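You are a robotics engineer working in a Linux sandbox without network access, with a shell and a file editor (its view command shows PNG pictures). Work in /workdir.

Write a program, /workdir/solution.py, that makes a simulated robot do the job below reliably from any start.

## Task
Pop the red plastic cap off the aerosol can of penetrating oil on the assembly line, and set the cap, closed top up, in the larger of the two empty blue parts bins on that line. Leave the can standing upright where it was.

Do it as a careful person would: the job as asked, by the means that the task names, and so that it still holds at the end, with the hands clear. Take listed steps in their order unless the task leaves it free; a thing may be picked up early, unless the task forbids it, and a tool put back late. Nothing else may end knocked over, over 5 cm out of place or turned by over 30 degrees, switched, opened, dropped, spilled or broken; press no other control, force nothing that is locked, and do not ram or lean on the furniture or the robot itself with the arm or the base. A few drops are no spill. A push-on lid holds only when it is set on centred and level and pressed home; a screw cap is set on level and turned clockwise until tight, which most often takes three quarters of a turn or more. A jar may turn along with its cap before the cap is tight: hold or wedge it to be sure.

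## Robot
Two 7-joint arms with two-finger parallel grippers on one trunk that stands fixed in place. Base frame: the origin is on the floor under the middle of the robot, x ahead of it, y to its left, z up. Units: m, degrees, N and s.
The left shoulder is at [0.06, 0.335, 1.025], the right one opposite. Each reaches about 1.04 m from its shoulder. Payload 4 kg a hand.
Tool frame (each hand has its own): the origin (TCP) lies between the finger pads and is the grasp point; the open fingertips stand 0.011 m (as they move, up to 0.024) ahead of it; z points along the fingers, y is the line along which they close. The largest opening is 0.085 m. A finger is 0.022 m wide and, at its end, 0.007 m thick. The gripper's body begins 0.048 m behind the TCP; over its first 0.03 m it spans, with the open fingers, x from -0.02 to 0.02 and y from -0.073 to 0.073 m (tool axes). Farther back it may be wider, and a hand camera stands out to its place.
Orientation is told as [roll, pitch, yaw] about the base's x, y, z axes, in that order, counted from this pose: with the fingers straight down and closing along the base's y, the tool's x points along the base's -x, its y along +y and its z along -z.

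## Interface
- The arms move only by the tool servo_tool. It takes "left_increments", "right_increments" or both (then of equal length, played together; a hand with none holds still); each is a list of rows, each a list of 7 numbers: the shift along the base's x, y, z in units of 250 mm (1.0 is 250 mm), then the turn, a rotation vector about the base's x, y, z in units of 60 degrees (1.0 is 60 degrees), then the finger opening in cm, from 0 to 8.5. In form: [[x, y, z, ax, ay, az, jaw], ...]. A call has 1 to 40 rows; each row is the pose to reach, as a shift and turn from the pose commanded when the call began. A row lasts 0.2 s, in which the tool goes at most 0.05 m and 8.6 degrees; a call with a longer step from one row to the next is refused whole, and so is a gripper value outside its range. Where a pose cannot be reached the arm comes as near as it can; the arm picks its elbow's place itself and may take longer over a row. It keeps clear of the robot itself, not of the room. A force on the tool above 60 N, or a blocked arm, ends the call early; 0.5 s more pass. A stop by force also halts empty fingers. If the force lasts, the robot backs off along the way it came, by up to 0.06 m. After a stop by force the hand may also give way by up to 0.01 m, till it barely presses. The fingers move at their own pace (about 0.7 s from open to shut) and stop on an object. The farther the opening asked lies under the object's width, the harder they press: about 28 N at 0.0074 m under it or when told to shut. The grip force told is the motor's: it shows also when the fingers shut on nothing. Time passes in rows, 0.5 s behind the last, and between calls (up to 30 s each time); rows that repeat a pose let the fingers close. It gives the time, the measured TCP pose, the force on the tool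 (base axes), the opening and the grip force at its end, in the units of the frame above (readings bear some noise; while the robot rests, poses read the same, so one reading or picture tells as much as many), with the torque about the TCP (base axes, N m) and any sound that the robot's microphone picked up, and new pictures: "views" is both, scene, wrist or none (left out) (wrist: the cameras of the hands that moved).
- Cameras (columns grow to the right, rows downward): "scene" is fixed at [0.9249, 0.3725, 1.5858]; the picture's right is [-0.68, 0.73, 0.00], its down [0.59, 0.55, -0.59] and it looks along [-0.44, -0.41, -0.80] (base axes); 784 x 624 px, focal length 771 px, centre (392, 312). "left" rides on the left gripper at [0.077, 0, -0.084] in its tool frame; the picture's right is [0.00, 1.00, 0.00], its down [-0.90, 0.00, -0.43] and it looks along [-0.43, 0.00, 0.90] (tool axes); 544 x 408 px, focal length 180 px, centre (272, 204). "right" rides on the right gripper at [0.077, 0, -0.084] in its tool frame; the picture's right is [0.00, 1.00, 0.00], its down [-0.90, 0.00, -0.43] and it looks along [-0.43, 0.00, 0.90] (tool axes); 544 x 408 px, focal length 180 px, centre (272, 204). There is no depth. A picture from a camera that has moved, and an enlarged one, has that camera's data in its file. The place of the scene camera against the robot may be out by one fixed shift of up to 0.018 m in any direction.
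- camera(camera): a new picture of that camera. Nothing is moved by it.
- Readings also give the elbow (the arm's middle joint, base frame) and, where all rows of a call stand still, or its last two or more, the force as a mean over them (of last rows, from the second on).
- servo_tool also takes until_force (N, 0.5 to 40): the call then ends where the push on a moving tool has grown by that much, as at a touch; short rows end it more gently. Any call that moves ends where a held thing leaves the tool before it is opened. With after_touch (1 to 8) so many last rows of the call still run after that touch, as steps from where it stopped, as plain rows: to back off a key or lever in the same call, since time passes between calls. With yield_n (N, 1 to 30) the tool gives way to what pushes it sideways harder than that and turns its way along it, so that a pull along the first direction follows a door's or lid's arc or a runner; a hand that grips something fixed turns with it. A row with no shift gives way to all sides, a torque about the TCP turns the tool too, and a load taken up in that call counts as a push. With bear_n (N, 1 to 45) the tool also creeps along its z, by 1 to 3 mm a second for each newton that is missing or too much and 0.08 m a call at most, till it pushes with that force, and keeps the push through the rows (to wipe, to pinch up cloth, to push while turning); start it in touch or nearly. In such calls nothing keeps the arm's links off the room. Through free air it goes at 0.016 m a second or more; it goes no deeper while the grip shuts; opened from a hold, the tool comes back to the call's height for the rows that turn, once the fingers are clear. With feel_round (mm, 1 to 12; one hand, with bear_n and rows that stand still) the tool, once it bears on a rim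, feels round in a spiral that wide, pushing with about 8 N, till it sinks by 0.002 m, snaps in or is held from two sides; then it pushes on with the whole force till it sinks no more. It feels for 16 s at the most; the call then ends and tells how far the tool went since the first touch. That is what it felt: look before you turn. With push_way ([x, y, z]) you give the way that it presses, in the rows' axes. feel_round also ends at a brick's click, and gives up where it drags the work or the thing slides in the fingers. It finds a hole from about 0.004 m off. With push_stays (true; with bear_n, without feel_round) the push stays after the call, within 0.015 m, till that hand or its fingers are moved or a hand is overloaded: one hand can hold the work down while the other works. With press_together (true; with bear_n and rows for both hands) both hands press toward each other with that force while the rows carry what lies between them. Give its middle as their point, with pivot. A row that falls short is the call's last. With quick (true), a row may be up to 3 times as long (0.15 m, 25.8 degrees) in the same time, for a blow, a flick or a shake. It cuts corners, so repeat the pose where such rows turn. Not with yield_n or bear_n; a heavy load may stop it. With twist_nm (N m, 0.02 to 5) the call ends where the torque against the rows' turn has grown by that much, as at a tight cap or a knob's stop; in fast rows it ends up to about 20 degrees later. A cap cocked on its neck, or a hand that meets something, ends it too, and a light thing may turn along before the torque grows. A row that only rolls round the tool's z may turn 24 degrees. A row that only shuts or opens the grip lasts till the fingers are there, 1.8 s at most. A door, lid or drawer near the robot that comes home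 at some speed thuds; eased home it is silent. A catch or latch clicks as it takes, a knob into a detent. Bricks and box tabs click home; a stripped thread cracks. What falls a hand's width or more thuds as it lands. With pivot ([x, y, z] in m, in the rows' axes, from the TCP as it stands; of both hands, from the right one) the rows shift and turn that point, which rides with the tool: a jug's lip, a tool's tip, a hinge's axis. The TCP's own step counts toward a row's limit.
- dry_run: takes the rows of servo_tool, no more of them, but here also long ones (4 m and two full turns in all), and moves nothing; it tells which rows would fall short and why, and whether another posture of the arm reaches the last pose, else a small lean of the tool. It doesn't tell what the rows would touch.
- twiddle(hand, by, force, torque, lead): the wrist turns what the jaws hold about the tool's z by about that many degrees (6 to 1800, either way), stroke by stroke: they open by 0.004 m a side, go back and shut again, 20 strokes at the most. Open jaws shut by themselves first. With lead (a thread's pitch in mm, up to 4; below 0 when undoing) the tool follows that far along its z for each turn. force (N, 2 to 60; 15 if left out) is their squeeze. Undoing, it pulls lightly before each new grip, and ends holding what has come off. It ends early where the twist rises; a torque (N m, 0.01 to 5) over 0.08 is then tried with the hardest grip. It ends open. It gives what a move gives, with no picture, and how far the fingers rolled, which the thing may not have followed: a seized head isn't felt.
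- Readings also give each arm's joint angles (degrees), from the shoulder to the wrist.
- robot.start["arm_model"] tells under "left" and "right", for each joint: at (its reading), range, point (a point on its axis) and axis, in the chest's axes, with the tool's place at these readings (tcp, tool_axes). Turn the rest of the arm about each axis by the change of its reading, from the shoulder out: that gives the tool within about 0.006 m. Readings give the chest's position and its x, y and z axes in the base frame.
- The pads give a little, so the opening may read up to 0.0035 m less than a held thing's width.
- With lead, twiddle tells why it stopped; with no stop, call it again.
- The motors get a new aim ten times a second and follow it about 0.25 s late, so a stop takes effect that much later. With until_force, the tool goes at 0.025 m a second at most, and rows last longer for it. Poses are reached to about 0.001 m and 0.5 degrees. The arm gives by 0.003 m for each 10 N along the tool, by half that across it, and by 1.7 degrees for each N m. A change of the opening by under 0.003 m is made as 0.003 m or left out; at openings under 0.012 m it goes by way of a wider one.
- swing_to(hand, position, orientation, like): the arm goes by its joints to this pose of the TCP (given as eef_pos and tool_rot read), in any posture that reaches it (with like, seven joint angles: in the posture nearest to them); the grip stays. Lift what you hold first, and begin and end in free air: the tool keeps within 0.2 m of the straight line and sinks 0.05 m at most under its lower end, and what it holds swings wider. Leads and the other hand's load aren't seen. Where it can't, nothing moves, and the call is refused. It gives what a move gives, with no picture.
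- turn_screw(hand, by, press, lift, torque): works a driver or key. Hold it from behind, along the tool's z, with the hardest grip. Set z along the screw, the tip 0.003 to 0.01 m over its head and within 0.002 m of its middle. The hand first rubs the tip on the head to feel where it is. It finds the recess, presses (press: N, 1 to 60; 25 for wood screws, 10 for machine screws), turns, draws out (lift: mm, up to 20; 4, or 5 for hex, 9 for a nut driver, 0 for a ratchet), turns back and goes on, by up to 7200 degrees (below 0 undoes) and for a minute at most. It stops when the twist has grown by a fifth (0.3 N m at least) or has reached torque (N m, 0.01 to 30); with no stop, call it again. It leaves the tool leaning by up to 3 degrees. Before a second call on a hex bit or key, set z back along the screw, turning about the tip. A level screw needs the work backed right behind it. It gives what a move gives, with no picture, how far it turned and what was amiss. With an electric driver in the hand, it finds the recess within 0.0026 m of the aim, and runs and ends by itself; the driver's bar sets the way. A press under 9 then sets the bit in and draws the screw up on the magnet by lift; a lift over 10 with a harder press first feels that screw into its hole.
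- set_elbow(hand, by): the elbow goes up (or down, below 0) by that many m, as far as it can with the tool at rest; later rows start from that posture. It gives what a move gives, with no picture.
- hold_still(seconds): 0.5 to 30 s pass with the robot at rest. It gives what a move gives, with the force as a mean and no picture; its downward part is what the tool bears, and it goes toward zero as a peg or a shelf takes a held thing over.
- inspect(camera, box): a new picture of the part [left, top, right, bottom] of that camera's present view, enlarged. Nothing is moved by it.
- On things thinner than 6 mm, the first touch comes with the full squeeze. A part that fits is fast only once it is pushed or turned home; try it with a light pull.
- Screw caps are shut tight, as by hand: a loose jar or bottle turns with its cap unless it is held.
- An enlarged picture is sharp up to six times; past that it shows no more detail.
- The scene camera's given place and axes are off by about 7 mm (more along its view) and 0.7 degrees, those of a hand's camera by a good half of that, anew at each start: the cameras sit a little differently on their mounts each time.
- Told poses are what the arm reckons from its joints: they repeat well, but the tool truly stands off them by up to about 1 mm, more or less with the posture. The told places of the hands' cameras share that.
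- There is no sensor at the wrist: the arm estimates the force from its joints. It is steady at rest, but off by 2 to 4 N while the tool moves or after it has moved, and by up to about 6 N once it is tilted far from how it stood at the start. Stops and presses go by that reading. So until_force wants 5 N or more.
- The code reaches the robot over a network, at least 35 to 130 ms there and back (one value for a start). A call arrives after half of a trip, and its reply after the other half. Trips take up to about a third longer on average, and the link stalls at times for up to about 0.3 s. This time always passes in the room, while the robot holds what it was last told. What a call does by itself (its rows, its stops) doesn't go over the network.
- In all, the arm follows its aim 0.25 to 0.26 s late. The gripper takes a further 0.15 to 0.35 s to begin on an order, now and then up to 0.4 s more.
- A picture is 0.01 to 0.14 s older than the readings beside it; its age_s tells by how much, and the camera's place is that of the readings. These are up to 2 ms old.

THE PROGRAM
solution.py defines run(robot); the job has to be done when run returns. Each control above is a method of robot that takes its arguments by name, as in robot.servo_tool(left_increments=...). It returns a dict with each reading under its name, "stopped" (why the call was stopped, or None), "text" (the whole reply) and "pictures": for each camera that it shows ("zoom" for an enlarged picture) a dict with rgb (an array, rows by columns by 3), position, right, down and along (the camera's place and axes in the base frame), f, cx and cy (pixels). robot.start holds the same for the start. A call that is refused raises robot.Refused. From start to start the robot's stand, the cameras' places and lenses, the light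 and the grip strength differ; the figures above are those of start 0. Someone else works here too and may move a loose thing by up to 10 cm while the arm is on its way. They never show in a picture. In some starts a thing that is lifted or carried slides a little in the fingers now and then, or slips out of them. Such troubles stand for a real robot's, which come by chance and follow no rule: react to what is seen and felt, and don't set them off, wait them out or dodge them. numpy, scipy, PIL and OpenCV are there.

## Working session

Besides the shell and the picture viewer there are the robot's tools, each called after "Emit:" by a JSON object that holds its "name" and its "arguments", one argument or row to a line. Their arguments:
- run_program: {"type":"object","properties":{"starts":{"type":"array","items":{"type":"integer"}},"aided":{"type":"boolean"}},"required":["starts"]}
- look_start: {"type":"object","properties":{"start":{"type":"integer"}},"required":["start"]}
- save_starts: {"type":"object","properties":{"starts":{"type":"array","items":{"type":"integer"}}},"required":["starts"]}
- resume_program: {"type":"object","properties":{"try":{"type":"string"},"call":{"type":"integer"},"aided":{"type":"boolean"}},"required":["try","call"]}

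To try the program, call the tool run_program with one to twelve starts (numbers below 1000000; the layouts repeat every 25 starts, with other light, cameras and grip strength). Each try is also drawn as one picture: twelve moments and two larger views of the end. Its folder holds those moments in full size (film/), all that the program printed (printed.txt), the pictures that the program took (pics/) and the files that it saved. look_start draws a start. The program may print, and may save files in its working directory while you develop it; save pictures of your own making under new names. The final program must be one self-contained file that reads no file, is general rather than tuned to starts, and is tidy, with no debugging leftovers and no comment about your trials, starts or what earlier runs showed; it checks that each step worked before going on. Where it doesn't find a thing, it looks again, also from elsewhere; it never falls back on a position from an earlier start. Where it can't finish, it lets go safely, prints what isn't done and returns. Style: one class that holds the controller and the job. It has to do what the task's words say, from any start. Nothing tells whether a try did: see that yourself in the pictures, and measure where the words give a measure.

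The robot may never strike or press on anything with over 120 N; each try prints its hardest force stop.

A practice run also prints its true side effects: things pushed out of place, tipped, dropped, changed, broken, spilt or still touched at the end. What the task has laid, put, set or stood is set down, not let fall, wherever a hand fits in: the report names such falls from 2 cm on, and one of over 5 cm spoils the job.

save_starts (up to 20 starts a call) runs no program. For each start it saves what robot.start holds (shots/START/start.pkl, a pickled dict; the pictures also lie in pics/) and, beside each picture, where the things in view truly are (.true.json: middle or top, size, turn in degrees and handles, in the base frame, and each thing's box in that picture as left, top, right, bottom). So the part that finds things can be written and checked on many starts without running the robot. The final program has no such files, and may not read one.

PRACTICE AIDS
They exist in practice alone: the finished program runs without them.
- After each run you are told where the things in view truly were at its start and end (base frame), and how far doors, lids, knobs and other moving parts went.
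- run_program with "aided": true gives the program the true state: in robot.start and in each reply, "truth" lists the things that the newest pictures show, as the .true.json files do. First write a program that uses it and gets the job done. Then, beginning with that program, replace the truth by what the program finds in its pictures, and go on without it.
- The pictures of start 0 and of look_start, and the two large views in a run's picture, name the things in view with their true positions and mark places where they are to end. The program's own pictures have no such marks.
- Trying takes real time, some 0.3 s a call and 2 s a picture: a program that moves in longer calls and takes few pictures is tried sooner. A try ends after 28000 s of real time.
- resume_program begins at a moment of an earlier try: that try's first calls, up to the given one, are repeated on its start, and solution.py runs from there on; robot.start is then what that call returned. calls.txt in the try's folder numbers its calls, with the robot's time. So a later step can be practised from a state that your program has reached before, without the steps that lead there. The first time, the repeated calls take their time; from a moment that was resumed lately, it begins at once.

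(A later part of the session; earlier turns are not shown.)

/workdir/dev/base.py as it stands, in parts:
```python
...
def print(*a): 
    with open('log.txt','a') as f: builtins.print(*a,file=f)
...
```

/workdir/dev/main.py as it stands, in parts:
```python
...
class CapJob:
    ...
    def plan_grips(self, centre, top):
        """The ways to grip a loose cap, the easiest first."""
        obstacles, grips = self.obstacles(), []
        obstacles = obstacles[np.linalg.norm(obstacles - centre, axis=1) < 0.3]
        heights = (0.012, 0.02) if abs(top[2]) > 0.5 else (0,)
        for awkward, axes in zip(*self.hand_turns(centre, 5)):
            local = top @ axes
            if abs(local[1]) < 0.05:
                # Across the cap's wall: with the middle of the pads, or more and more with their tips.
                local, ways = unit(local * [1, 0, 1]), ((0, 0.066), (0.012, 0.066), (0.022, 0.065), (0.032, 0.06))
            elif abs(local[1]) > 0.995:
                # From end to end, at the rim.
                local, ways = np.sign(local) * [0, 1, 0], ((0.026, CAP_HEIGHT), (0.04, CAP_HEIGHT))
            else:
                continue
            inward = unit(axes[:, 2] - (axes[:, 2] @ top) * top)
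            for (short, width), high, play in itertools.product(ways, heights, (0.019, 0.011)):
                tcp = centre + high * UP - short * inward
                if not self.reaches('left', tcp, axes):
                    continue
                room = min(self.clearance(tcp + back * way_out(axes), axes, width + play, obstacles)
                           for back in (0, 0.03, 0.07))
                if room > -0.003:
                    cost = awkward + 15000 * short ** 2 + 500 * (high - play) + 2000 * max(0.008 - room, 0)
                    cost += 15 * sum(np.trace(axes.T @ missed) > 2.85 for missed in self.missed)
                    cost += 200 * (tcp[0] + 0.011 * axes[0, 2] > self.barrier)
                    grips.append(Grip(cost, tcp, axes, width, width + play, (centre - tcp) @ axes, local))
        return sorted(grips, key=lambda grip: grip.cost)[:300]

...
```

```bash
cd /workdir; python - <<'E'
s=open('dev/main.py').read()
a="((0, 0.066), (0.012, 0.066), (0.022, 0.065), (0.032, 0.06))"
assert a in s
s=s.replace(a,"((0, 0.066), (0.012, 0.066), (0.022, 0.065))")
open('dev/main.py','w').write(s)
E
sed -n 30,60p dev/cover.py; timeout 560 python dev/cover.py 2>&1 | tail -30 | cut -c1-200
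```

```text
if __name__=='__main__':
    rng=np.random.default_rng(0);N=int(sys.argv[1])
    from collections import Counter
    for cx in(0.84,0.89,0.94):
        print('spot',job(cx).work_spot())
        for inbin in(0,1):
            A=[(cx,*sample_pose(rng,cx,inbin)) for _ in range(N)]
            with Pool(2) as P: O=P.map(sim,A)
            print(cx,'bin' if inbin else 'table',dict(Counter(o[0] for o in O)),flush=True)
            if len(sys.argv)>2:
                for a,o in zip(A,O):
                    if sys.argv[2]=='all' or o[0][:2]!='ok': print('   ',(a[1]-[cx,0,0]).round(3)[:2],a[2].round(1),*o)
Traceback (most recent call last):
  File "/workdir/dev/cover.py", line 31, in <module>
    rng=np.random.default_rng(0);N=int(sys.argv[1])
                                       ~~~~~~~~^^^
IndexError: list index out of range
```

```bash
cd /workdir; time timeout 570 python dev/cover.py 24 2>&1 | tail -30 | cut -c1-200
```

```text
spot [0.81535897 0.20451282 0.78      ]
0.84 table {'ok1': 13, 'ok2': 5, 'nogrip': 1, 'ok0': 5}
0.84 bin {'nogrip': 2, 'ok2': 14, 'ok1': 4, 'ok0': 4}
spot [0.86535897 0.20451282 0.78      ]
0.89 table {'nogrip': 4, 'ok1': 13, 'ok2': 4, 'ok0': 3}
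0.89 bin {'nogrip': 8, 'ok2': 8, 'ok1': 2, 'ok0': 6}
spot [0.91535897 0.20451282 0.78      ]
real	9m30.032s
user	15m48.445s
sys	0m0.770s
```

```bash
cd /workdir; python - <<'E'
import ast,re
src=open('dev/main.py').read();t=ast.parse(src)
names=[n.name for n in ast.walk(t) if isinstance(n,(ast.FunctionDef,ast.ClassDef))]+[x.id for n in t.body if isinstance(n,ast.Assign) for x in n.targets]+[a.asname or a.name for n in t.body if isinstance(n,(ast.Import,ast.ImportFrom)) for a in n.names]
print('once only:',[n for n in names if len(re.findall(r'\b'+n+r'\b',src))<2])
for f in ast.walk(t):
    if isinstance(f,ast.FunctionDef):
        st={n.id for n in ast.walk(f) if isinstance(n,ast.Name) and isinstance(n.ctx,ast.Store)}|{a.arg for a in f.args.args};ld={n.id for n in ast.walk(f) if isinstance(n,ast.Name) and isinstance(n.ctx,ast.Load)}
        if st-ld-{'_','self'}: print(f.name,st-ld)
print([a for a in set(re.findall(r'self\.(\w+) =',src)) if len(re.findall(r'self\.'+a+r'\b',src))<2])
print(max(map(len,src.split('\n'))),src.count('\n'))
E
grep -n "#" dev/main.py | grep -v -- "-----" | cut -c1-150 | sed -n 1,60p; cp dev/main.py solution.py
```

```text
once only: ['__init__']
[]
118 994
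25:RADIUS = 0.033          # of the can and of its cap
27:CAP_PROFILE = ((0.0322, -0.023), (0.0323, 0.0173), (0.0302, 0.023))     # radius, height
28:CAP_SEAT = 0.153        # from the can's foot to the middle of the seated cap
29:CAN_HEIGHT = 0.162      # to the top of the nozzle
30:CAP_GRIP = 0.015        # the TCP's height over the middle of a standing cap
31:CROSSING = 0.25         # the TCP's height over the line where it passes over the can
32:CAN_PRESS = 0.008       # how far the right hand is told below the can's place, to press it on the line
34:BIN_TAPER = 0.021       # how far a bin's foot lies inside its rim
37:# Places in front of the robot to look from: TCP and heading of each hand.
44:# A grip on the cap: the hand's pose, the width gripped, the opening before, the cap's pose in the tool frame.
100:    boxes = [((-0.020, -half - 0.031, -0.092), (0.020, half + 0.031, -0.037)),      # knuckles
101:             ((-0.038, -0.042, -0.130), (0.038, 0.042, -0.092)),                    # body
102:             ((-0.047, -0.047, -0.340), (0.047, 0.047, -0.130)),                    # wrist
103:             ((-0.054, -0.021, -0.122), (0.000, 0.021, -0.082)),                    # box under it
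104:             ((0.000, -0.018, -0.115), (0.094, 0.018, -0.076)),                     # camera
105:             ((0.000, -0.048, -0.170), (0.082, 0.048, -0.130))]                     # module on top
157:    hidden[:max(int(2 * picture['cy']), 0)] = False     # the fingers stay below the camera's axis
159:        # Nought for grey and for the bins' blue, both of which the glossy cap mirrors.
245:    # Edges of one pad in mm: from, to, and a step to the brighter side.
280:        self.can = None         # the middle of the can's foot; its z is the height of the line
281:        self.bins = []          # the larger one first
282:        self.overview = []      # the blue patches seen from the lookouts
283:        self.held = None        # the cap's pose in the left tool frame, while it is off the can
284:        self.drawn = 0.0        # how far the can has been slid toward the robot
285:        self.label = 0.0        # how much of the can's foot looked red before it was gripped
286:        self.missed = []        # tool axes of the grips on the loose cap that failed
287:        self.barrier = np.inf   # the x at which the left fingertips have met something
371:            # A wrist that is rolled far turns by way of its middle position.
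394:        # The arm keeps its elbow up, in the plane of the shoulder, the wrist and the fingers.
681:                # Across the cap's wall: with the middle of the pads, or more and more with their tips.
684:                # From end to end, at the rim.
812:                # Stretched far out, the left arm pulls only weakly.
816:            self.find_bins()    # again, with the height of the line now known from close by
864:                # Keep the height until the hand is past the can, and carry low from there on.
```

Emit:
{"name": "run_program", "arguments": {
  "starts": [224,225,226,227,228,229,230,231,232,233,234,235]
}}

```text
start 224: the program ran to its end; ended at 72 s after 45 calls; force stops 0; side effects: none; picture: runs/040_start224/film.png
truly, at the start (base frame, m): penetrating oil can middle [0.89, 0.09, 0.861], turned 0.0 degrees
truly, at the end (base frame, m): penetrating oil can middle [0.892, 0.091, 0.861], turned -1.0 degrees; parts bin middle [0.95, 0.409, 0.817], turned 0.0 degrees; lid middle [0.943, 0.408, 0.806], turned 21.0 degrees; pump body middle [1.168, 0.321, 0.907], turned -93.0 degrees; pump body middle [1.164, 0.571, 0.907], turned -93.0 degrees; assembly line stop button middle [0.615, -0.49, 0.765], slid to 0.0 (shut 0.0, open 0.01)
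truly, parts that move: assembly line stop button slides from 0 (shut) to 10 (open) mm: 0 at the start, 0 to 0 on the way, 0 at the end
Done: the cap stands closed top up in the larger bin, and the can where it was.

start 225: the program ran to its end; ended at 72 s after 45 calls; force stops 0; side effects: none; picture: runs/040_start225/film.png
truly, at the start (base frame, m): penetrating oil can middle [0.84, 0.09, 0.861], turned 0.0 degrees
truly, at the end (base frame, m): penetrating oil can middle [0.841, 0.092, 0.861], turned -1.0 degrees; parts bin middle [0.9, 0.409, 0.817], turned 0.0 degrees; lid middle [0.896, 0.409, 0.806], turned 22.0 degrees; pump body middle [1.118, 0.321, 0.907], turned -93.0 degrees; pump body middle [1.114, 0.571, 0.907], turned -93.0 degrees; parts bin middle [0.965, -0.145, 0.81], turned 0.0 degrees; assembly line stop button middle [0.565, -0.49, 0.765], slid to 0.0 (shut 0.0, open 0.01)
truly, parts that move: assembly line stop button slides from 0 (shut) to 10 (open) mm: 0 at the start, 0 to 0 on the way, 0 at the end
Done: the cap stands closed top up in the larger bin, and the can where it was.

start 226: the program ran to its end; ended at 120 s after 71 calls; force stops 0; side effects: none; picture: runs/040_start226/film.png
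truly, at the start (base frame, m): penetrating oil can middle [0.94, 0.09, 0.861], turned 0.0 degrees
truly, at the end (base frame, m): penetrating oil can middle [0.941, 0.09, 0.861], turned 0.0 degrees; parts bin middle [1.0, 0.409, 0.817], turned 0.0 degrees; lid middle [1.001, 0.409, 0.806], turned 20.0 degrees; pump body middle [1.218, 0.321, 0.907], turned -93.0 degrees; pump body middle [1.214, 0.571, 0.907], turned -93.0 degrees; assembly line stop button middle [0.665, -0.49, 0.765], slid to 0.0 (shut 0.0, open 0.01)
truly, parts that move: marking machine head slides from -7 (shut) to 22 (open) mm: 0 at the start, 0 to 0 on the way, 0 at the end; assembly line stop button slides from 0 (shut) to 10 (open) mm: 0 at the start, 0 to 0 on the way, 0 at the end
Done: the cap stands closed top up in the larger bin, and the can where it was.

start 227: the program ran to its end; ended at 74 s after 45 calls; force stops 0; side effects: none; picture: runs/040_start227/film.png
truly, at the start (base frame, m): penetrating oil can middle [0.89, 0.09, 0.861], turned 0.0 degrees; marking machine head middle [0.465, 0.699, 0.972], slid to 0.0 (shut -0.007, open 0.022); name plate middle [0.24, 0.565, 0.791], turned 0.0 degrees
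truly, at the end (base frame, m): penetrating oil can middle [0.892, 0.09, 0.861], turned 0.0 degrees; parts bin middle [0.95, 0.409, 0.817], turned 0.0 degrees; lid middle [0.949, 0.408, 0.806], turned 21.0 degrees; pump body middle [1.168, 0.321, 0.907], turned -93.0 degrees; pump body middle [1.164, 0.571, 0.907], turned -93.0 degrees; assembly line stop button middle [0.615, -0.49, 0.765], slid to 0.0 (shut 0.0, open 0.01)
truly, parts that move: marking machine head slides from -7 (shut) to 22 (open) mm: 0 at the start, 0 to 0 on the way, 0 at the end; assembly line stop button slides from 0 (shut) to 10 (open) mm: 0 at the start, 0 to 0 on the way, 0 at the end
Done: the cap stands closed top up in the larger bin, and the can where it was.

start 228: the program ran to its end; ended at 74 s after 46 calls; force stops 0; side effects: none; picture: runs/040_start228/film.png
truly, at the start (base frame, m): penetrating oil can middle [0.84, 0.09, 0.861], turned 0.0 degrees
truly, at the end (base frame, m): penetrating oil can middle [0.842, 0.091, 0.861], turned -1.0 degrees; parts bin middle [0.9, 0.409, 0.817], turned 0.0 degrees; lid middle [0.895, 0.41, 0.806], turned 22.0 degrees; pump body middle [1.118, 0.321, 0.907], turned -93.0 degrees; pump body middle [1.114, 0.571, 0.907], turned -93.0 degrees; parts bin middle [0.965, -0.145, 0.81], turned 0.0 degrees; assembly line stop button middle [0.565, -0.49, 0.765], slid to 0.0 (shut 0.0, open 0.01)
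truly, parts that move: assembly line stop button slides from 0 (shut) to 10 (open) mm: 0 at the start, 0 to 0 on the way, 0 at the end
Done: the cap stands closed top up in the larger bin, and the can where it was.

start 229: the program ran to its end; ended at 79 s after 47 calls; force stops 0; side effects: none; picture: runs/040_start229/film.png
truly, at the start (base frame, m): penetrating oil can middle [0.94, 0.09, 0.861], turned 0.0 degrees; marking machine head middle [0.515, 0.699, 0.972], slid to 0.0 (shut -0.007, open 0.022)
truly, at the end (base frame, m): penetrating oil can middle [0.943, 0.09, 0.861], turned -1.0 degrees; parts bin middle [1.0, 0.409, 0.817], turned 0.0 degrees; lid middle [0.999, 0.407, 0.806], turned 19.0 degrees; pump body middle [1.218, 0.321, 0.907], turned -93.0 degrees; pump body middle [1.214, 0.571, 0.907], turned -93.0 degrees; assembly line stop button middle [0.665, -0.49, 0.765], slid to 0.0 (shut 0.0, open 0.01)
truly, parts that move: marking machine head slides from -7 (shut) to 22 (open) mm: 0 at the start, 0 to 0 on the way, 0 at the end; assembly line stop button slides from 0 (shut) to 10 (open) mm: 0 at the start, 0 to 0 on the way, 0 at the end
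Done: the cap stands closed top up in the larger bin, and the can where it was.

start 230: the program ran to its end; ended at 79 s after 47 calls; force stops 0; side effects: none; picture: runs/040_start230/film.png
truly, at the start (base frame, m): penetrating oil can middle [0.89, 0.09, 0.861], turned 0.0 degrees
truly, at the end (base frame, m): penetrating oil can middle [0.894, 0.088, 0.861], turned -2.0 degrees; parts bin middle [0.95, 0.409, 0.817], turned 0.0 degrees; lid middle [0.944, 0.408, 0.806], turned 16.0 degrees; pump body middle [1.168, 0.321, 0.907], turned -93.0 degrees; pump body middle [1.164, 0.571, 0.907], turned -93.0 degrees
truly, parts that move: assembly line stop button slides from 0 (shut) to 10 (open) mm: 0 at the start, 0 to 0 on the way, 0 at the end
Done: the cap stands closed top up in the larger bin, and the can where it was.

start 231: the program ran to its end; ended at 75 s after 47 calls; force stops 0; side effects: none; picture: runs/040_start231/film.png
truly, at the start (base frame, m): penetrating oil can middle [0.84, 0.09, 0.861], turned 0.0 degrees
truly, at the end (base frame, m): penetrating oil can middle [0.841, 0.091, 0.861], turned -1.0 degrees; parts bin middle [0.9, 0.409, 0.817], turned 0.0 degrees; lid middle [0.897, 0.407, 0.806], turned 22.0 degrees; pump body middle [1.118, 0.321, 0.907], turned -93.0 degrees; pump body middle [1.114, 0.571, 0.907], turned -93.0 degrees; parts bin middle [0.965, -0.145, 0.81], turned 0.0 degrees; assembly line stop button middle [0.565, -0.49, 0.765], slid to 0.0 (shut 0.0, open 0.01)
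truly, parts that move: assembly line stop button slides from 0 (shut) to 10 (open) mm: 0 at the start, 0 to 0 on the way, 0 at the end
Done: the cap stands closed top up in the larger bin, and the can where it was.

start 232: the program ran to its end; ended at 78 s after 46 calls; force stops 0; side effects: none; picture: runs/040_start232/film.png
truly, at the start (base frame, m): penetrating oil can middle [0.94, 0.09, 0.861], turned 0.0 degrees
truly, at the end (base frame, m): penetrating oil can middle [0.942, 0.09, 0.861], turned -1.0 degrees; parts bin middle [1.0, 0.409, 0.817], turned 0.0 degrees; lid middle [0.999, 0.409, 0.806], turned 19.0 degrees; pump body middle [1.218, 0.321, 0.907], turned -93.0 degrees; pump body middle [1.214, 0.571, 0.907], turned -93.0 degrees; assembly line stop button middle [0.665, -0.49, 0.765], slid to 0.0 (shut 0.0, open 0.01)
truly, parts that move: assembly line stop button slides from 0 (shut) to 10 (open) mm: 0 at the start, 0 to 0 on the way, 0 at the end
Done: the cap stands closed top up in the larger bin, and the can where it was.

start 233: the program ran to its end; ended at 75 s after 45 calls; force stops 0; side effects: none; picture: runs/040_start233/film.png
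truly, at the start (base frame, m): penetrating oil can middle [0.89, 0.09, 0.861], turned 0.0 degrees; marking machine head middle [0.465, 0.699, 0.972], slid to 0.0 (shut -0.007, open 0.022)
truly, at the end (base frame, m): penetrating oil can middle [0.892, 0.09, 0.861], turned 0.0 degrees; parts bin middle [0.95, 0.409, 0.817], turned 0.0 degrees; lid middle [0.948, 0.408, 0.806], turned 21.0 degrees; pump body middle [1.168, 0.321, 0.907], turned -93.0 degrees; pump body middle [1.164, 0.571, 0.907], turned -93.0 degrees
truly, parts that move: marking machine head slides from -7 (shut) to 22 (open) mm: 0 at the start, 0 to 0 on the way, 0 at the end; assembly line stop button slides from 0 (shut) to 10 (open) mm: 0 at the start, 0 to 0 on the way, 0 at the end
Done: the cap stands closed top up in the larger bin, and the can where it was.

start 234: the program ran to its end; ended at 76 s after 46 calls; force stops 0; side effects: none; picture: runs/040_start234/film.png
truly, at the start (base frame, m): penetrating oil can middle [0.84, 0.09, 0.861], turned 0.0 degrees
truly, at the end (base frame, m): penetrating oil can middle [0.841, 0.092, 0.861], turned -1.0 degrees; parts bin middle [0.9, 0.409, 0.817], turned 0.0 degrees; lid middle [0.898, 0.41, 0.806], turned 22.0 degrees; pump body middle [1.118, 0.321, 0.907], turned -93.0 degrees; pump body middle [1.114, 0.571, 0.907], turned -93.0 degrees; parts bin middle [0.965, -0.145, 0.81], turned 0.0 degrees
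truly, parts that move: assembly line stop button slides from 0 (shut) to 10 (open) mm: 0 at the start, 0 to 0 on the way, 0 at the end
Done: the cap stands closed top up in the larger bin, and the can where it was.

start 235: the program ran to its end; ended at 74 s after 46 calls; force stops 0; side effects: none; picture: runs/040_start235/film.png
truly, at the start (base frame, m): penetrating oil can middle [0.94, 0.09, 0.861], turned 0.0 degrees
truly, at the end (base frame, m): penetrating oil can middle [0.943, 0.09, 0.861], turned -1.0 degrees; parts bin middle [1.0, 0.409, 0.817], turned 0.0 degrees; lid middle [1.0, 0.409, 0.806], turned 20.0 degrees; pump body middle [1.218, 0.321, 0.907], turned -93.0 degrees; pump body middle [1.214, 0.571, 0.907], turned -93.0 degrees; assembly line stop button middle [0.665, -0.49, 0.765], slid to 0.0 (shut 0.0, open 0.01)
truly, parts that move: marking machine head slides from -7 (shut) to 22 (open) mm: 0 at the start, 0 to 0 on the way, 0 at the end; assembly line stop button slides from 0 (shut) to 10 (open) mm: 0 at the start, 0 to 0 on the way, 0 at the end
Done: the cap stands closed top up in the larger bin, and the can where it was.
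```

View /workdir/runs/040_start226/film.png

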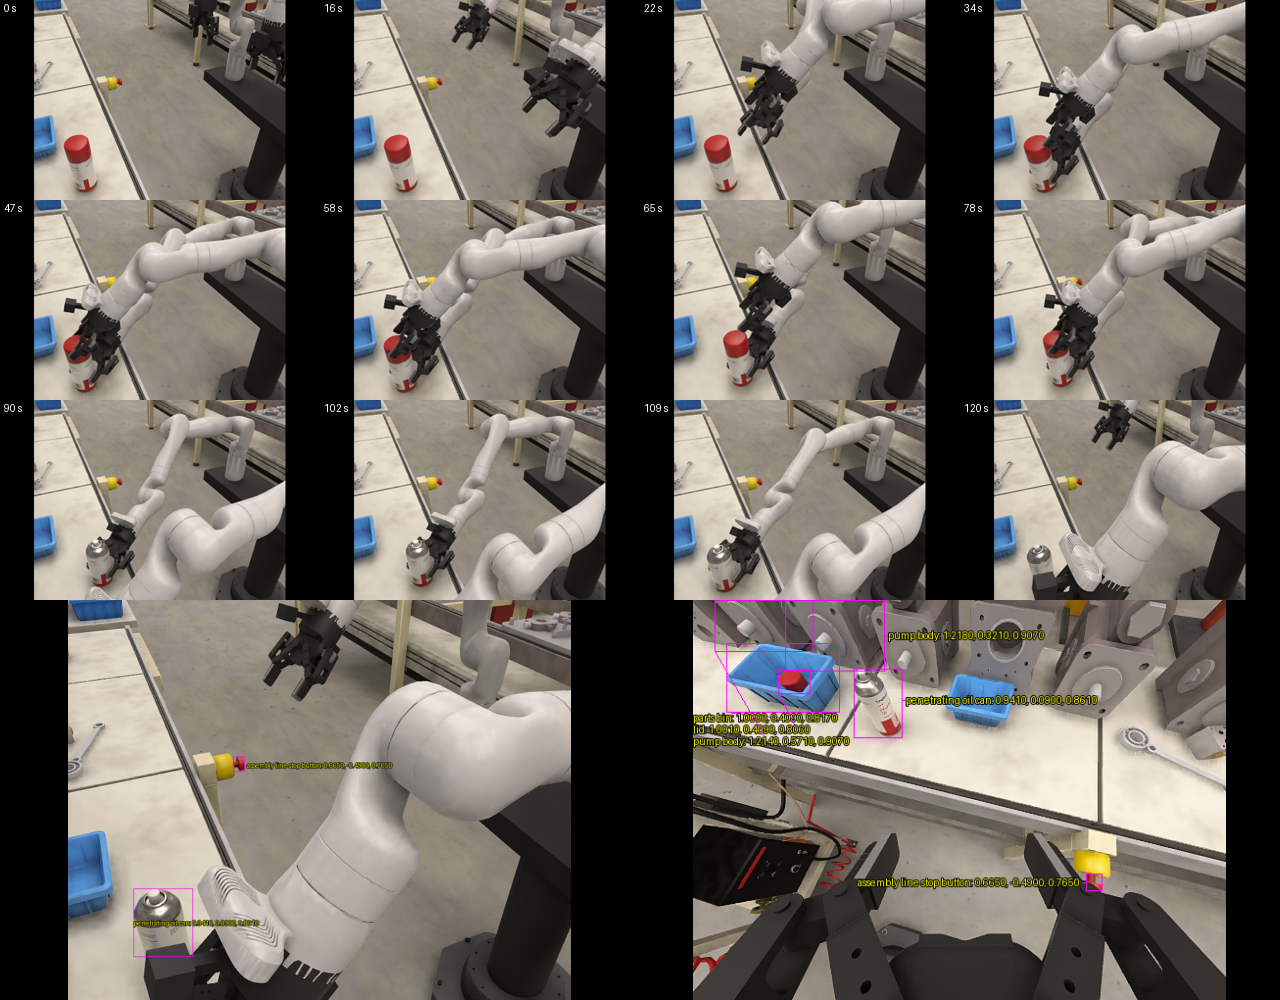

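Emit:
{"name": "run_program", "arguments": {
  "starts": [237,239,241,243,245,251,254,257,260,262,264,266]
}}

```text
start 237: the program ran to its end; ended at 77 s after 47 calls; force stops 0; side effects: none; picture: runs/041_start237/film.png
truly, at the start (base frame, m): penetrating oil can middle [0.94, 0.09, 0.861], turned 0.0 degrees
truly, at the end (base frame, m): penetrating oil can middle [0.942, 0.089, 0.861], turned -1.0 degrees; parts bin middle [1.0, 0.409, 0.817], turned 0.0 degrees; lid middle [0.999, 0.405, 0.806], turned 13.0 degrees; pump body middle [1.218, 0.321, 0.907], turned -93.0 degrees; pump body middle [1.214, 0.571, 0.907], turned -93.0 degrees; assembly line stop button middle [0.665, -0.49, 0.765], slid to 0.0 (shut 0.0, open 0.01)
truly, parts that move: marking machine head slides from -7 (shut) to 22 (open) mm: 0 at the start, 0 to 0 on the way, 0 at the end; assembly line stop button slides from 0 (shut) to 10 (open) mm: 0 at the start, 0 to 0 on the way, 0 at the end
Done: the cap stands closed top up in the larger bin, and the can where it was.

start 239: the program ran to its end; ended at 80 s after 46 calls; force stops 0; side effects: none; picture: runs/041_start239/film.png
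truly, at the start (base frame, m): penetrating oil can middle [0.94, 0.09, 0.861], turned 0.0 degrees
truly, at the end (base frame, m): penetrating oil can middle [0.941, 0.091, 0.861], turned 0.0 degrees; parts bin middle [1.0, 0.409, 0.817], turned 0.0 degrees; lid middle [1.0, 0.408, 0.806], turned 20.0 degrees; pump body middle [1.218, 0.321, 0.907], turned -93.0 degrees; pump body middle [1.214, 0.571, 0.907], turned -93.0 degrees; assembly line stop button middle [0.665, -0.49, 0.765], slid to 0.0 (shut 0.0, open 0.01)
truly, parts that move: marking machine head slides from -7 (shut) to 22 (open) mm: 0 at the start, 0 to 0 on the way, 0 at the end; assembly line stop button slides from 0 (shut) to 10 (open) mm: 0 at the start, 0 to 0 on the way, 0 at the end
Done: the cap stands closed top up in the larger bin, and the can where it was.

start 241: the program ran to its end; ended at 78 s after 46 calls; force stops 0; side effects: none; picture: runs/041_start241/film.png
truly, at the start (base frame, m): penetrating oil can middle [0.94, 0.09, 0.861], turned 0.0 degrees
truly, at the end (base frame, m): penetrating oil can middle [0.942, 0.091, 0.861], turned 0.0 degrees; parts bin middle [1.0, 0.409, 0.817], turned 0.0 degrees; lid middle [0.998, 0.408, 0.806], turned 18.0 degrees; pump body middle [1.218, 0.321, 0.907], turned -93.0 degrees; pump body middle [1.214, 0.571, 0.907], turned -93.0 degrees; assembly line stop button middle [0.665, -0.49, 0.765], slid to 0.0 (shut 0.0, open 0.01)
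truly, parts that move: marking machine head slides from -7 (shut) to 22 (open) mm: 0 at the start, 0 to 0 on the way, 0 at the end; assembly line stop button slides from 0 (shut) to 10 (open) mm: 0 at the start, 0 to 0 on the way, 0 at the end
Done: the cap stands closed top up in the larger bin, and the can where it was.

start 243: the program ran to its end; ended at 78 s after 47 calls; force stops 0; side effects: none; picture: runs/041_start243/film.png
truly, at the start (base frame, m): penetrating oil can middle [0.94, 0.09, 0.861], turned 0.0 degrees
truly, at the end (base frame, m): penetrating oil can middle [0.941, 0.09, 0.861], turned 0.0 degrees; parts bin middle [1.001, 0.409, 0.817], turned 0.0 degrees; lid middle [0.996, 0.408, 0.806], turned 17.0 degrees; pump body middle [1.218, 0.321, 0.907], turned -93.0 degrees; pump body middle [1.214, 0.571, 0.907], turned -93.0 degrees; assembly line stop button middle [0.665, -0.49, 0.765], slid to 0.0 (shut 0.0, open 0.01)
truly, parts that move: marking machine head slides from -7 (shut) to 22 (open) mm: 0 at the start, 0 to 0 on the way, 0 at the end; assembly line stop button slides from 0 (shut) to 10 (open) mm: 0 at the start, 0 to 0 on the way, 0 at the end
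Done: the cap stands closed top up in the larger bin, and the can where it was.

start 245: the program ran to its end; ended at 81 s after 48 calls; force stops 0; side effects: none; picture: runs/041_start245/film.png
truly, at the start (base frame, m): penetrating oil can middle [0.94, 0.09, 0.861], turned 0.0 degrees
truly, at the end (base frame, m): penetrating oil can middle [0.943, 0.089, 0.861], turned -1.0 degrees; parts bin middle [1.0, 0.409, 0.817], turned 0.0 degrees; lid middle [0.997, 0.407, 0.806], turned 17.0 degrees; pump body middle [1.218, 0.321, 0.907], turned -93.0 degrees; pump body middle [1.214, 0.571, 0.907], turned -93.0 degrees; assembly line stop button middle [0.665, -0.49, 0.765], slid to 0.0 (shut 0.0, open 0.01)
truly, parts that move: assembly line stop button slides from 0 (shut) to 10 (open) mm: 0 at the start, 0 to 0 on the way, 0 at the end
Done: the cap stands closed top up in the larger bin, and the can where it was.

start 251: the program ran to its end; ended at 77 s after 46 calls; force stops 0; side effects: none; picture: runs/041_start251/film.png
truly, at the start (base frame, m): penetrating oil can middle [0.94, 0.09, 0.861], turned 0.0 degrees; marking machine head middle [0.515, 0.699, 0.972], slid to 0.0 (shut -0.007, open 0.022); name plate middle [0.29, 0.565, 0.791], turned 0.0 degrees
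truly, at the end (base frame, m): penetrating oil can middle [0.942, 0.09, 0.861], turned -1.0 degrees; parts bin middle [1.0, 0.409, 0.817], turned 0.0 degrees; lid middle [0.999, 0.408, 0.806], turned 19.0 degrees; pump body middle [1.218, 0.321, 0.907], turned -93.0 degrees; pump body middle [1.214, 0.571, 0.907], turned -93.0 degrees; assembly line stop button middle [0.665, -0.49, 0.765], slid to 0.0 (shut 0.0, open 0.01)
truly, parts that move: marking machine head slides from -7 (shut) to 22 (open) mm: 0 at the start, 0 to 0 on the way, 0 at the end; assembly line stop button slides from 0 (shut) to 10 (open) mm: 0 at the start, 0 to 0 on the way, 0 at the end
Done: the cap stands closed top up in the larger bin, and the can where it was.

start 254: the program ran to its end; ended at 79 s after 49 calls; force stops 0; side effects: none; picture: runs/041_start254/film.png
truly, at the start (base frame, m): penetrating oil can middle [0.94, 0.09, 0.861], turned 0.0 degrees
truly, at the end (base frame, m): penetrating oil can middle [0.943, 0.09, 0.861], turned 0.0 degrees; parts bin middle [1.0, 0.409, 0.817], turned 0.0 degrees; lid middle [0.998, 0.408, 0.806], turned 17.0 degrees; pump body middle [1.218, 0.321, 0.907], turned -93.0 degrees; pump body middle [1.214, 0.571, 0.907], turned -93.0 degrees; assembly line stop button middle [0.665, -0.49, 0.765], slid to 0.0 (shut 0.0, open 0.01)
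truly, parts that move: assembly line stop button slides from 0 (shut) to 10 (open) mm: 0 at the start, 0 to 0 on the way, 0 at the end
Done: the cap stands closed top up in the larger bin, and the can where it was.

start 257: the program ran to its end; ended at 76 s after 47 calls; force stops 0; side effects: none; picture: runs/041_start257/film.png
truly, at the start (base frame, m): penetrating oil can middle [0.94, 0.09, 0.861], turned 0.0 degrees
truly, at the end (base frame, m): penetrating oil can middle [0.942, 0.09, 0.861], turned -1.0 degrees; parts bin middle [1.0, 0.409, 0.817], turned 0.0 degrees; lid middle [1.001, 0.41, 0.806], turned 19.0 degrees; pump body middle [1.218, 0.321, 0.907], turned -93.0 degrees; pump body middle [1.214, 0.571, 0.907], turned -93.0 degrees; assembly line stop button middle [0.665, -0.49, 0.765], slid to 0.0 (shut 0.0, open 0.01)
truly, parts that move: marking machine head slides from -7 (shut) to 22 (open) mm: 0 at the start, 0 to 0 on the way, 0 at the end; assembly line stop button slides from 0 (shut) to 10 (open) mm: 0 at the start, 0 to 0 on the way, 0 at the end
Done: the cap stands closed top up in the larger bin, and the can where it was.

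start 260: the program ran to its end; ended at 74 s after 45 calls; force stops 0; side effects: none; picture: runs/041_start260/film.png
truly, at the start (base frame, m): penetrating oil can middle [0.94, 0.09, 0.861], turned 0.0 degrees
truly, at the end (base frame, m): penetrating oil can middle [0.943, 0.09, 0.861], turned 0.0 degrees; parts bin middle [1.0, 0.409, 0.817], turned 0.0 degrees; lid middle [0.999, 0.408, 0.806], turned 20.0 degrees; pump body middle [1.218, 0.321, 0.907], turned -93.0 degrees; pump body middle [1.214, 0.571, 0.907], turned -93.0 degrees; assembly line stop button middle [0.665, -0.49, 0.765], slid to 0.0 (shut 0.0, open 0.01)
truly, parts that move: marking machine head slides from -7 (shut) to 22 (open) mm: 0 at the start, 0 to 0 on the way, 0 at the end; assembly line stop button slides from 0 (shut) to 10 (open) mm: 0 at the start, 0 to 0 on the way, 0 at the end
Done: the cap stands closed top up in the larger bin, and the can where it was.

start 262: the program ran to its end; ended at 79 s after 46 calls; force stops 0; side effects: none; picture: runs/041_start262/film.png
truly, at the start (base frame, m): penetrating oil can middle [0.94, 0.09, 0.861], turned 0.0 degrees
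truly, at the end (base frame, m): penetrating oil can middle [0.942, 0.091, 0.861], turned 0.0 degrees; parts bin middle [1.0, 0.409, 0.817], turned 0.0 degrees; lid middle [0.997, 0.408, 0.806], turned 16.0 degrees; pump body middle [1.218, 0.321, 0.907], turned -93.0 degrees; pump body middle [1.214, 0.571, 0.907], turned -93.0 degrees; assembly line stop button middle [0.665, -0.49, 0.765], slid to 0.0 (shut 0.0, open 0.01)
truly, parts that move: assembly line stop button slides from 0 (shut) to 10 (open) mm: 0 at the start, 0 to 0 on the way, 0 at the end
Done: the cap stands closed top up in the larger bin, and the can where it was.

start 264: the program ran to its end; ended at 78 s after 46 calls; force stops 0; side effects: none; picture: runs/041_start264/film.png
truly, at the start (base frame, m): penetrating oil can middle [0.94, 0.09, 0.861], turned 0.0 degrees
truly, at the end (base frame, m): penetrating oil can middle [0.941, 0.09, 0.861], turned 0.0 degrees; parts bin middle [1.0, 0.409, 0.817], turned 0.0 degrees; lid middle [1.0, 0.408, 0.806], turned 20.0 degrees; pump body middle [1.218, 0.321, 0.907], turned -93.0 degrees; pump body middle [1.214, 0.571, 0.907], turned -93.0 degrees; assembly line stop button middle [0.665, -0.49, 0.765], slid to 0.0 (shut 0.0, open 0.01)
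truly, parts that move: assembly line stop button slides from 0 (shut) to 10 (open) mm: 0 at the start, 0 to 0 on the way, 0 at the end
Done: the cap stands closed top up in the larger bin, and the can where it was.

start 266: the program ran to its end; ended at 77 s after 47 calls; force stops 0; side effects: none; picture: runs/041_start266/film.png
truly, at the start (base frame, m): penetrating oil can middle [0.94, 0.09, 0.861], turned 0.0 degrees
truly, at the end (base frame, m): penetrating oil can middle [0.941, 0.089, 0.861], turned -1.0 degrees; parts bin middle [1.0, 0.409, 0.817], turned 0.0 degrees; lid middle [0.998, 0.408, 0.806], turned 13.0 degrees; pump body middle [1.218, 0.321, 0.907], turned -93.0 degrees; pump body middle [1.214, 0.571, 0.907], turned -93.0 degrees; assembly line stop button middle [0.665, -0.49, 0.765], slid to 0.0 (shut 0.0, open 0.01)
truly, parts that move: assembly line stop button slides from 0 (shut) to 10 (open) mm: 0 at the start, 0 to 0 on the way, 0 at the end
Done: the cap stands closed top up in the larger bin, and the can where it was.
```

Emit:
{"name": "run_program", "arguments": {
  "starts": [267,268,269,270,271,272,273,274,275,276,277,278]
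}}

```text
start 267: the program ran to its end; ended at 77 s after 48 calls; force stops 0; side effects: none; picture: runs/042_start267/film.png
truly, at the start (base frame, m): penetrating oil can middle [0.89, 0.09, 0.861], turned 0.0 degrees
truly, at the end (base frame, m): penetrating oil can middle [0.892, 0.09, 0.861], turned 0.0 degrees; parts bin middle [0.95, 0.409, 0.817], turned 0.0 degrees; lid middle [0.949, 0.409, 0.806], turned 20.0 degrees; pump body middle [1.168, 0.321, 0.907], turned -93.0 degrees; pump body middle [1.164, 0.571, 0.907], turned -93.0 degrees
truly, parts that move: assembly line stop button slides from 0 (shut) to 10 (open) mm: 0 at the start, 0 to 0 on the way, 0 at the end
Done: the cap stands closed top up in the larger bin, and the can where it was.

start 268: the program ran to its end; ended at 80 s after 49 calls; force stops 0; side effects: none; picture: runs/042_start268/film.png
truly, at the start (base frame, m): penetrating oil can middle [0.94, 0.09, 0.861], turned 0.0 degrees
truly, at the end (base frame, m): penetrating oil can middle [0.942, 0.091, 0.861], turned 1.0 degrees; parts bin middle [1.0, 0.409, 0.817], turned 0.0 degrees; lid middle [1.001, 0.408, 0.806], turned 20.0 degrees; pump body middle [1.218, 0.321, 0.907], turned -93.0 degrees; pump body middle [1.214, 0.571, 0.907], turned -93.0 degrees; assembly line stop button middle [0.665, -0.49, 0.765], slid to 0.0 (shut 0.0, open 0.01)
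truly, parts that move: assembly line stop button slides from 0 (shut) to 10 (open) mm: 0 at the start, 0 to 0 on the way, 0 at the end
Done: the cap stands closed top up in the larger bin, and the can where it was.

start 269: the program ran to its end; ended at 76 s after 46 calls; force stops 0; side effects: none; picture: runs/042_start269/film.png
truly, at the start (base frame, m): penetrating oil can middle [0.89, 0.09, 0.861], turned 0.0 degrees
truly, at the end (base frame, m): penetrating oil can middle [0.891, 0.091, 0.861], turned 0.0 degrees; parts bin middle [0.95, 0.409, 0.817], turned 0.0 degrees; lid middle [0.945, 0.408, 0.806], turned 21.0 degrees; pump body middle [1.168, 0.321, 0.907], turned -93.0 degrees; pump body middle [1.164, 0.571, 0.907], turned -93.0 degrees
truly, parts that move: assembly line stop button slides from 0 (shut) to 10 (open) mm: 0 at the start, 0 to 0 on the way, 0 at the end
Done: the cap stands closed top up in the larger bin, and the can where it was.

start 270: the program ran to its end; ended at 77 s after 47 calls; force stops 0; side effects: none; picture: runs/042_start270/film.png
truly, at the start (base frame, m): penetrating oil can middle [0.94, 0.09, 0.861], turned 0.0 degrees; marking machine head middle [0.515, 0.699, 0.972], slid to 0.0 (shut -0.007, open 0.022); name plate middle [0.29, 0.565, 0.791], turned 0.0 degrees
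truly, at the end (base frame, m): penetrating oil can middle [0.942, 0.09, 0.861], turned 0.0 degrees; parts bin middle [1.0, 0.409, 0.817], turned 0.0 degrees; lid middle [0.999, 0.407, 0.806], turned 20.0 degrees; pump body middle [1.218, 0.321, 0.907], turned -93.0 degrees; pump body middle [1.214, 0.571, 0.907], turned -93.0 degrees; assembly line stop button middle [0.665, -0.49, 0.765], slid to 0.0 (shut 0.0, open 0.01)
truly, parts that move: marking machine head slides from -7 (shut) to 22 (open) mm: 0 at the start, 0 to 0 on the way, 0 at the end; assembly line stop button slides from 0 (shut) to 10 (open) mm: 0 at the start, 0 to 0 on the way, 0 at the end
Done: the cap stands closed top up in the larger bin, and the can where it was.

start 271: the program ran to its end; ended at 76 s after 47 calls; force stops 0; side effects: none; picture: runs/042_start271/film.png
truly, at the start (base frame, m): penetrating oil can middle [0.89, 0.09, 0.861], turned 0.0 degrees
truly, at the end (base frame, m): penetrating oil can middle [0.892, 0.091, 0.861], turned -1.0 degrees; parts bin middle [0.95, 0.409, 0.817], turned 0.0 degrees; lid middle [0.944, 0.408, 0.806], turned 20.0 degrees; pump body middle [1.168, 0.321, 0.907], turned -93.0 degrees; pump body middle [1.164, 0.571, 0.907], turned -93.0 degrees
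truly, parts that move: assembly line stop button slides from 0 (shut) to 10 (open) mm: 0 at the start, 0 to 0 on the way, 0 at the end
Done: the cap stands closed top up in the larger bin, and the can where it was.

start 272: the program ran to its end; ended at 79 s after 51 calls; force stops 0; side effects: none; picture: runs/042_start272/film.png
truly, at the start (base frame, m): penetrating oil can middle [0.89, 0.09, 0.861], turned 0.0 degrees
truly, at the end (base frame, m): penetrating oil can middle [0.892, 0.091, 0.861], turned 0.0 degrees; parts bin middle [0.95, 0.409, 0.817], turned 0.0 degrees; lid middle [0.947, 0.409, 0.806], turned 21.0 degrees; pump body middle [1.168, 0.321, 0.907], turned -93.0 degrees; pump body middle [1.164, 0.571, 0.907], turned -93.0 degrees; assembly line stop button middle [0.615, -0.49, 0.765], slid to 0.0 (shut 0.0, open 0.01)
truly, parts that move: assembly line stop button slides from 0 (shut) to 10 (open) mm: 0 at the start, 0 to 0 on the way, 0 at the end
Done: the cap stands closed top up in the larger bin, and the can where it was.

start 273: the program ran to its end; ended at 76 s after 58 calls; force stops 0; side effects: none; picture: runs/042_start273/film.png
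truly, at the start (base frame, m): penetrating oil can middle [0.89, 0.09, 0.861], turned 0.0 degrees
truly, at the end (base frame, m): penetrating oil can middle [0.896, 0.094, 0.861], turned 0.0 degrees; lid middle [0.896, 0.094, 0.933], turned 0.0 degrees; parts bin middle [1.015, -0.145, 0.81], turned 0.0 degrees; pump body middle [1.154, 0.071, 0.907], turned -93.0 degrees; parts bin middle [0.95, 0.409, 0.817], turned 0.0 degrees; pump casing middle [1.19, -0.18, 0.92], turned -90.0 degrees
truly, parts that move: assembly line stop button slides from 0 (shut) to 10 (open) mm: 0 at the start, 0 to 0 on the way, 0 at the end
Not done: the cap is still on the can; the can could not be gripped.

start 274: the program ran to its end; ended at 84 s after 50 calls; force stops 0; side effects: none; picture: runs/042_start274/film.png
truly, at the start (base frame, m): penetrating oil can middle [0.89, 0.09, 0.861], turned 0.0 degrees; marking machine head middle [0.465, 0.699, 0.972], slid to 0.0 (shut -0.007, open 0.022)
truly, at the end (base frame, m): penetrating oil can middle [0.892, 0.09, 0.861], turned -1.0 degrees; parts bin middle [0.95, 0.409, 0.817], turned 0.0 degrees; lid middle [0.948, 0.409, 0.806], turned 20.0 degrees; pump body middle [1.168, 0.321, 0.907], turned -93.0 degrees; pump body middle [1.164, 0.571, 0.907], turned -93.0 degrees
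truly, parts that move: marking machine head slides from -7 (shut) to 22 (open) mm: 0 at the start, 0 to 0 on the way, 0 at the end; assembly line stop button slides from 0 (shut) to 10 (open) mm: 0 at the start, 0 to 0 on the way, 0 at the end
Done: the cap stands closed top up in the larger bin, and the can where it was.

start 275: the program ran to its end; ended at 75 s after 46 calls; force stops 0; side effects: none; picture: runs/042_start275/film.png
truly, at the start (base frame, m): penetrating oil can middle [0.84, 0.09, 0.861], turned 0.0 degrees
truly, at the end (base frame, m): penetrating oil can middle [0.843, 0.089, 0.861], turned -3.0 degrees; parts bin middle [0.9, 0.409, 0.817], turned 0.0 degrees; lid middle [0.894, 0.407, 0.806], turned 21.0 degrees; pump body middle [1.118, 0.321, 0.907], turned -93.0 degrees; pump body middle [1.114, 0.571, 0.907], turned -93.0 degrees; parts bin middle [0.965, -0.145, 0.81], turned 0.0 degrees
truly, parts that move: assembly line stop button slides from 0 (shut) to 10 (open) mm: 0 at the start, 0 to 0 on the way, 0 at the end
Done: the cap stands closed top up in the larger bin, and the can where it was.

start 276: the program ran to its end; ended at 75 s after 46 calls; force stops 0; side effects: none; picture: runs/042_start276/film.png
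truly, at the start (base frame, m): penetrating oil can middle [0.94, 0.09, 0.861], turned 0.0 degrees
truly, at the end (base frame, m): penetrating oil can middle [0.943, 0.09, 0.861], turned -1.0 degrees; parts bin middle [1.0, 0.409, 0.817], turned 0.0 degrees; lid middle [1.0, 0.408, 0.806], turned 19.0 degrees; pump body middle [1.218, 0.321, 0.907], turned -93.0 degrees; pump body middle [1.214, 0.571, 0.907], turned -93.0 degrees; assembly line stop button middle [0.665, -0.49, 0.765], slid to 0.0 (shut 0.0, open 0.01)
truly, parts that move: assembly line stop button slides from 0 (shut) to 10 (open) mm: 0 at the start, 0 to 0 on the way, 0 at the end
Done: the cap stands closed top up in the larger bin, and the can where it was.

start 277: the program ran to its end; ended at 80 s after 48 calls; force stops 0; side effects: none; picture: runs/042_start277/film.png
truly, at the start (base frame, m): penetrating oil can middle [0.89, 0.09, 0.861], turned 0.0 degrees; marking machine head middle [0.465, 0.699, 0.972], slid to 0.0 (shut -0.007, open 0.022)
truly, at the end (base frame, m): penetrating oil can middle [0.893, 0.09, 0.861], turned -2.0 degrees; parts bin middle [0.95, 0.409, 0.817], turned 0.0 degrees; lid middle [0.945, 0.409, 0.806], turned 16.0 degrees; pump body middle [1.168, 0.321, 0.907], turned -93.0 degrees; pump body middle [1.164, 0.571, 0.907], turned -93.0 degrees
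truly, parts that move: marking machine head slides from -7 (shut) to 22 (open) mm: 0 at the start, 0 to 0 on the way, 0 at the end; assembly line stop button slides from 0 (shut) to 10 (open) mm: 0 at the start, 0 to 0 on the way, 0 at the end
Done: the cap stands closed top up in the larger bin, and the can where it was.

start 278: the program ran to its end; ended at 75 s after 46 calls; force stops 0; side effects: none; picture: runs/042_start278/film.png
truly, at the start (base frame, m): penetrating oil can middle [0.84, 0.09, 0.861], turned 0.0 degrees
truly, at the end (base frame, m): penetrating oil can middle [0.842, 0.091, 0.861], turned -1.0 degrees; parts bin middle [0.9, 0.409, 0.817], turned 0.0 degrees; lid middle [0.896, 0.408, 0.806], turned 22.0 degrees; pump body middle [1.118, 0.321, 0.907], turned -93.0 degrees; pump body middle [1.114, 0.571, 0.907], turned -93.0 degrees; parts bin middle [0.965, -0.145, 0.81], turned 0.0 degrees; assembly line stop button middle [0.565, -0.49, 0.765], slid to 0.0 (shut 0.0, open 0.01)
truly, parts that move: assembly line stop button slides from 0 (shut) to 10 (open) mm: 0 at the start, 0 to 0 on the way, 0 at the end
Done: the cap stands closed top up in the larger bin, and the can where it was.
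```

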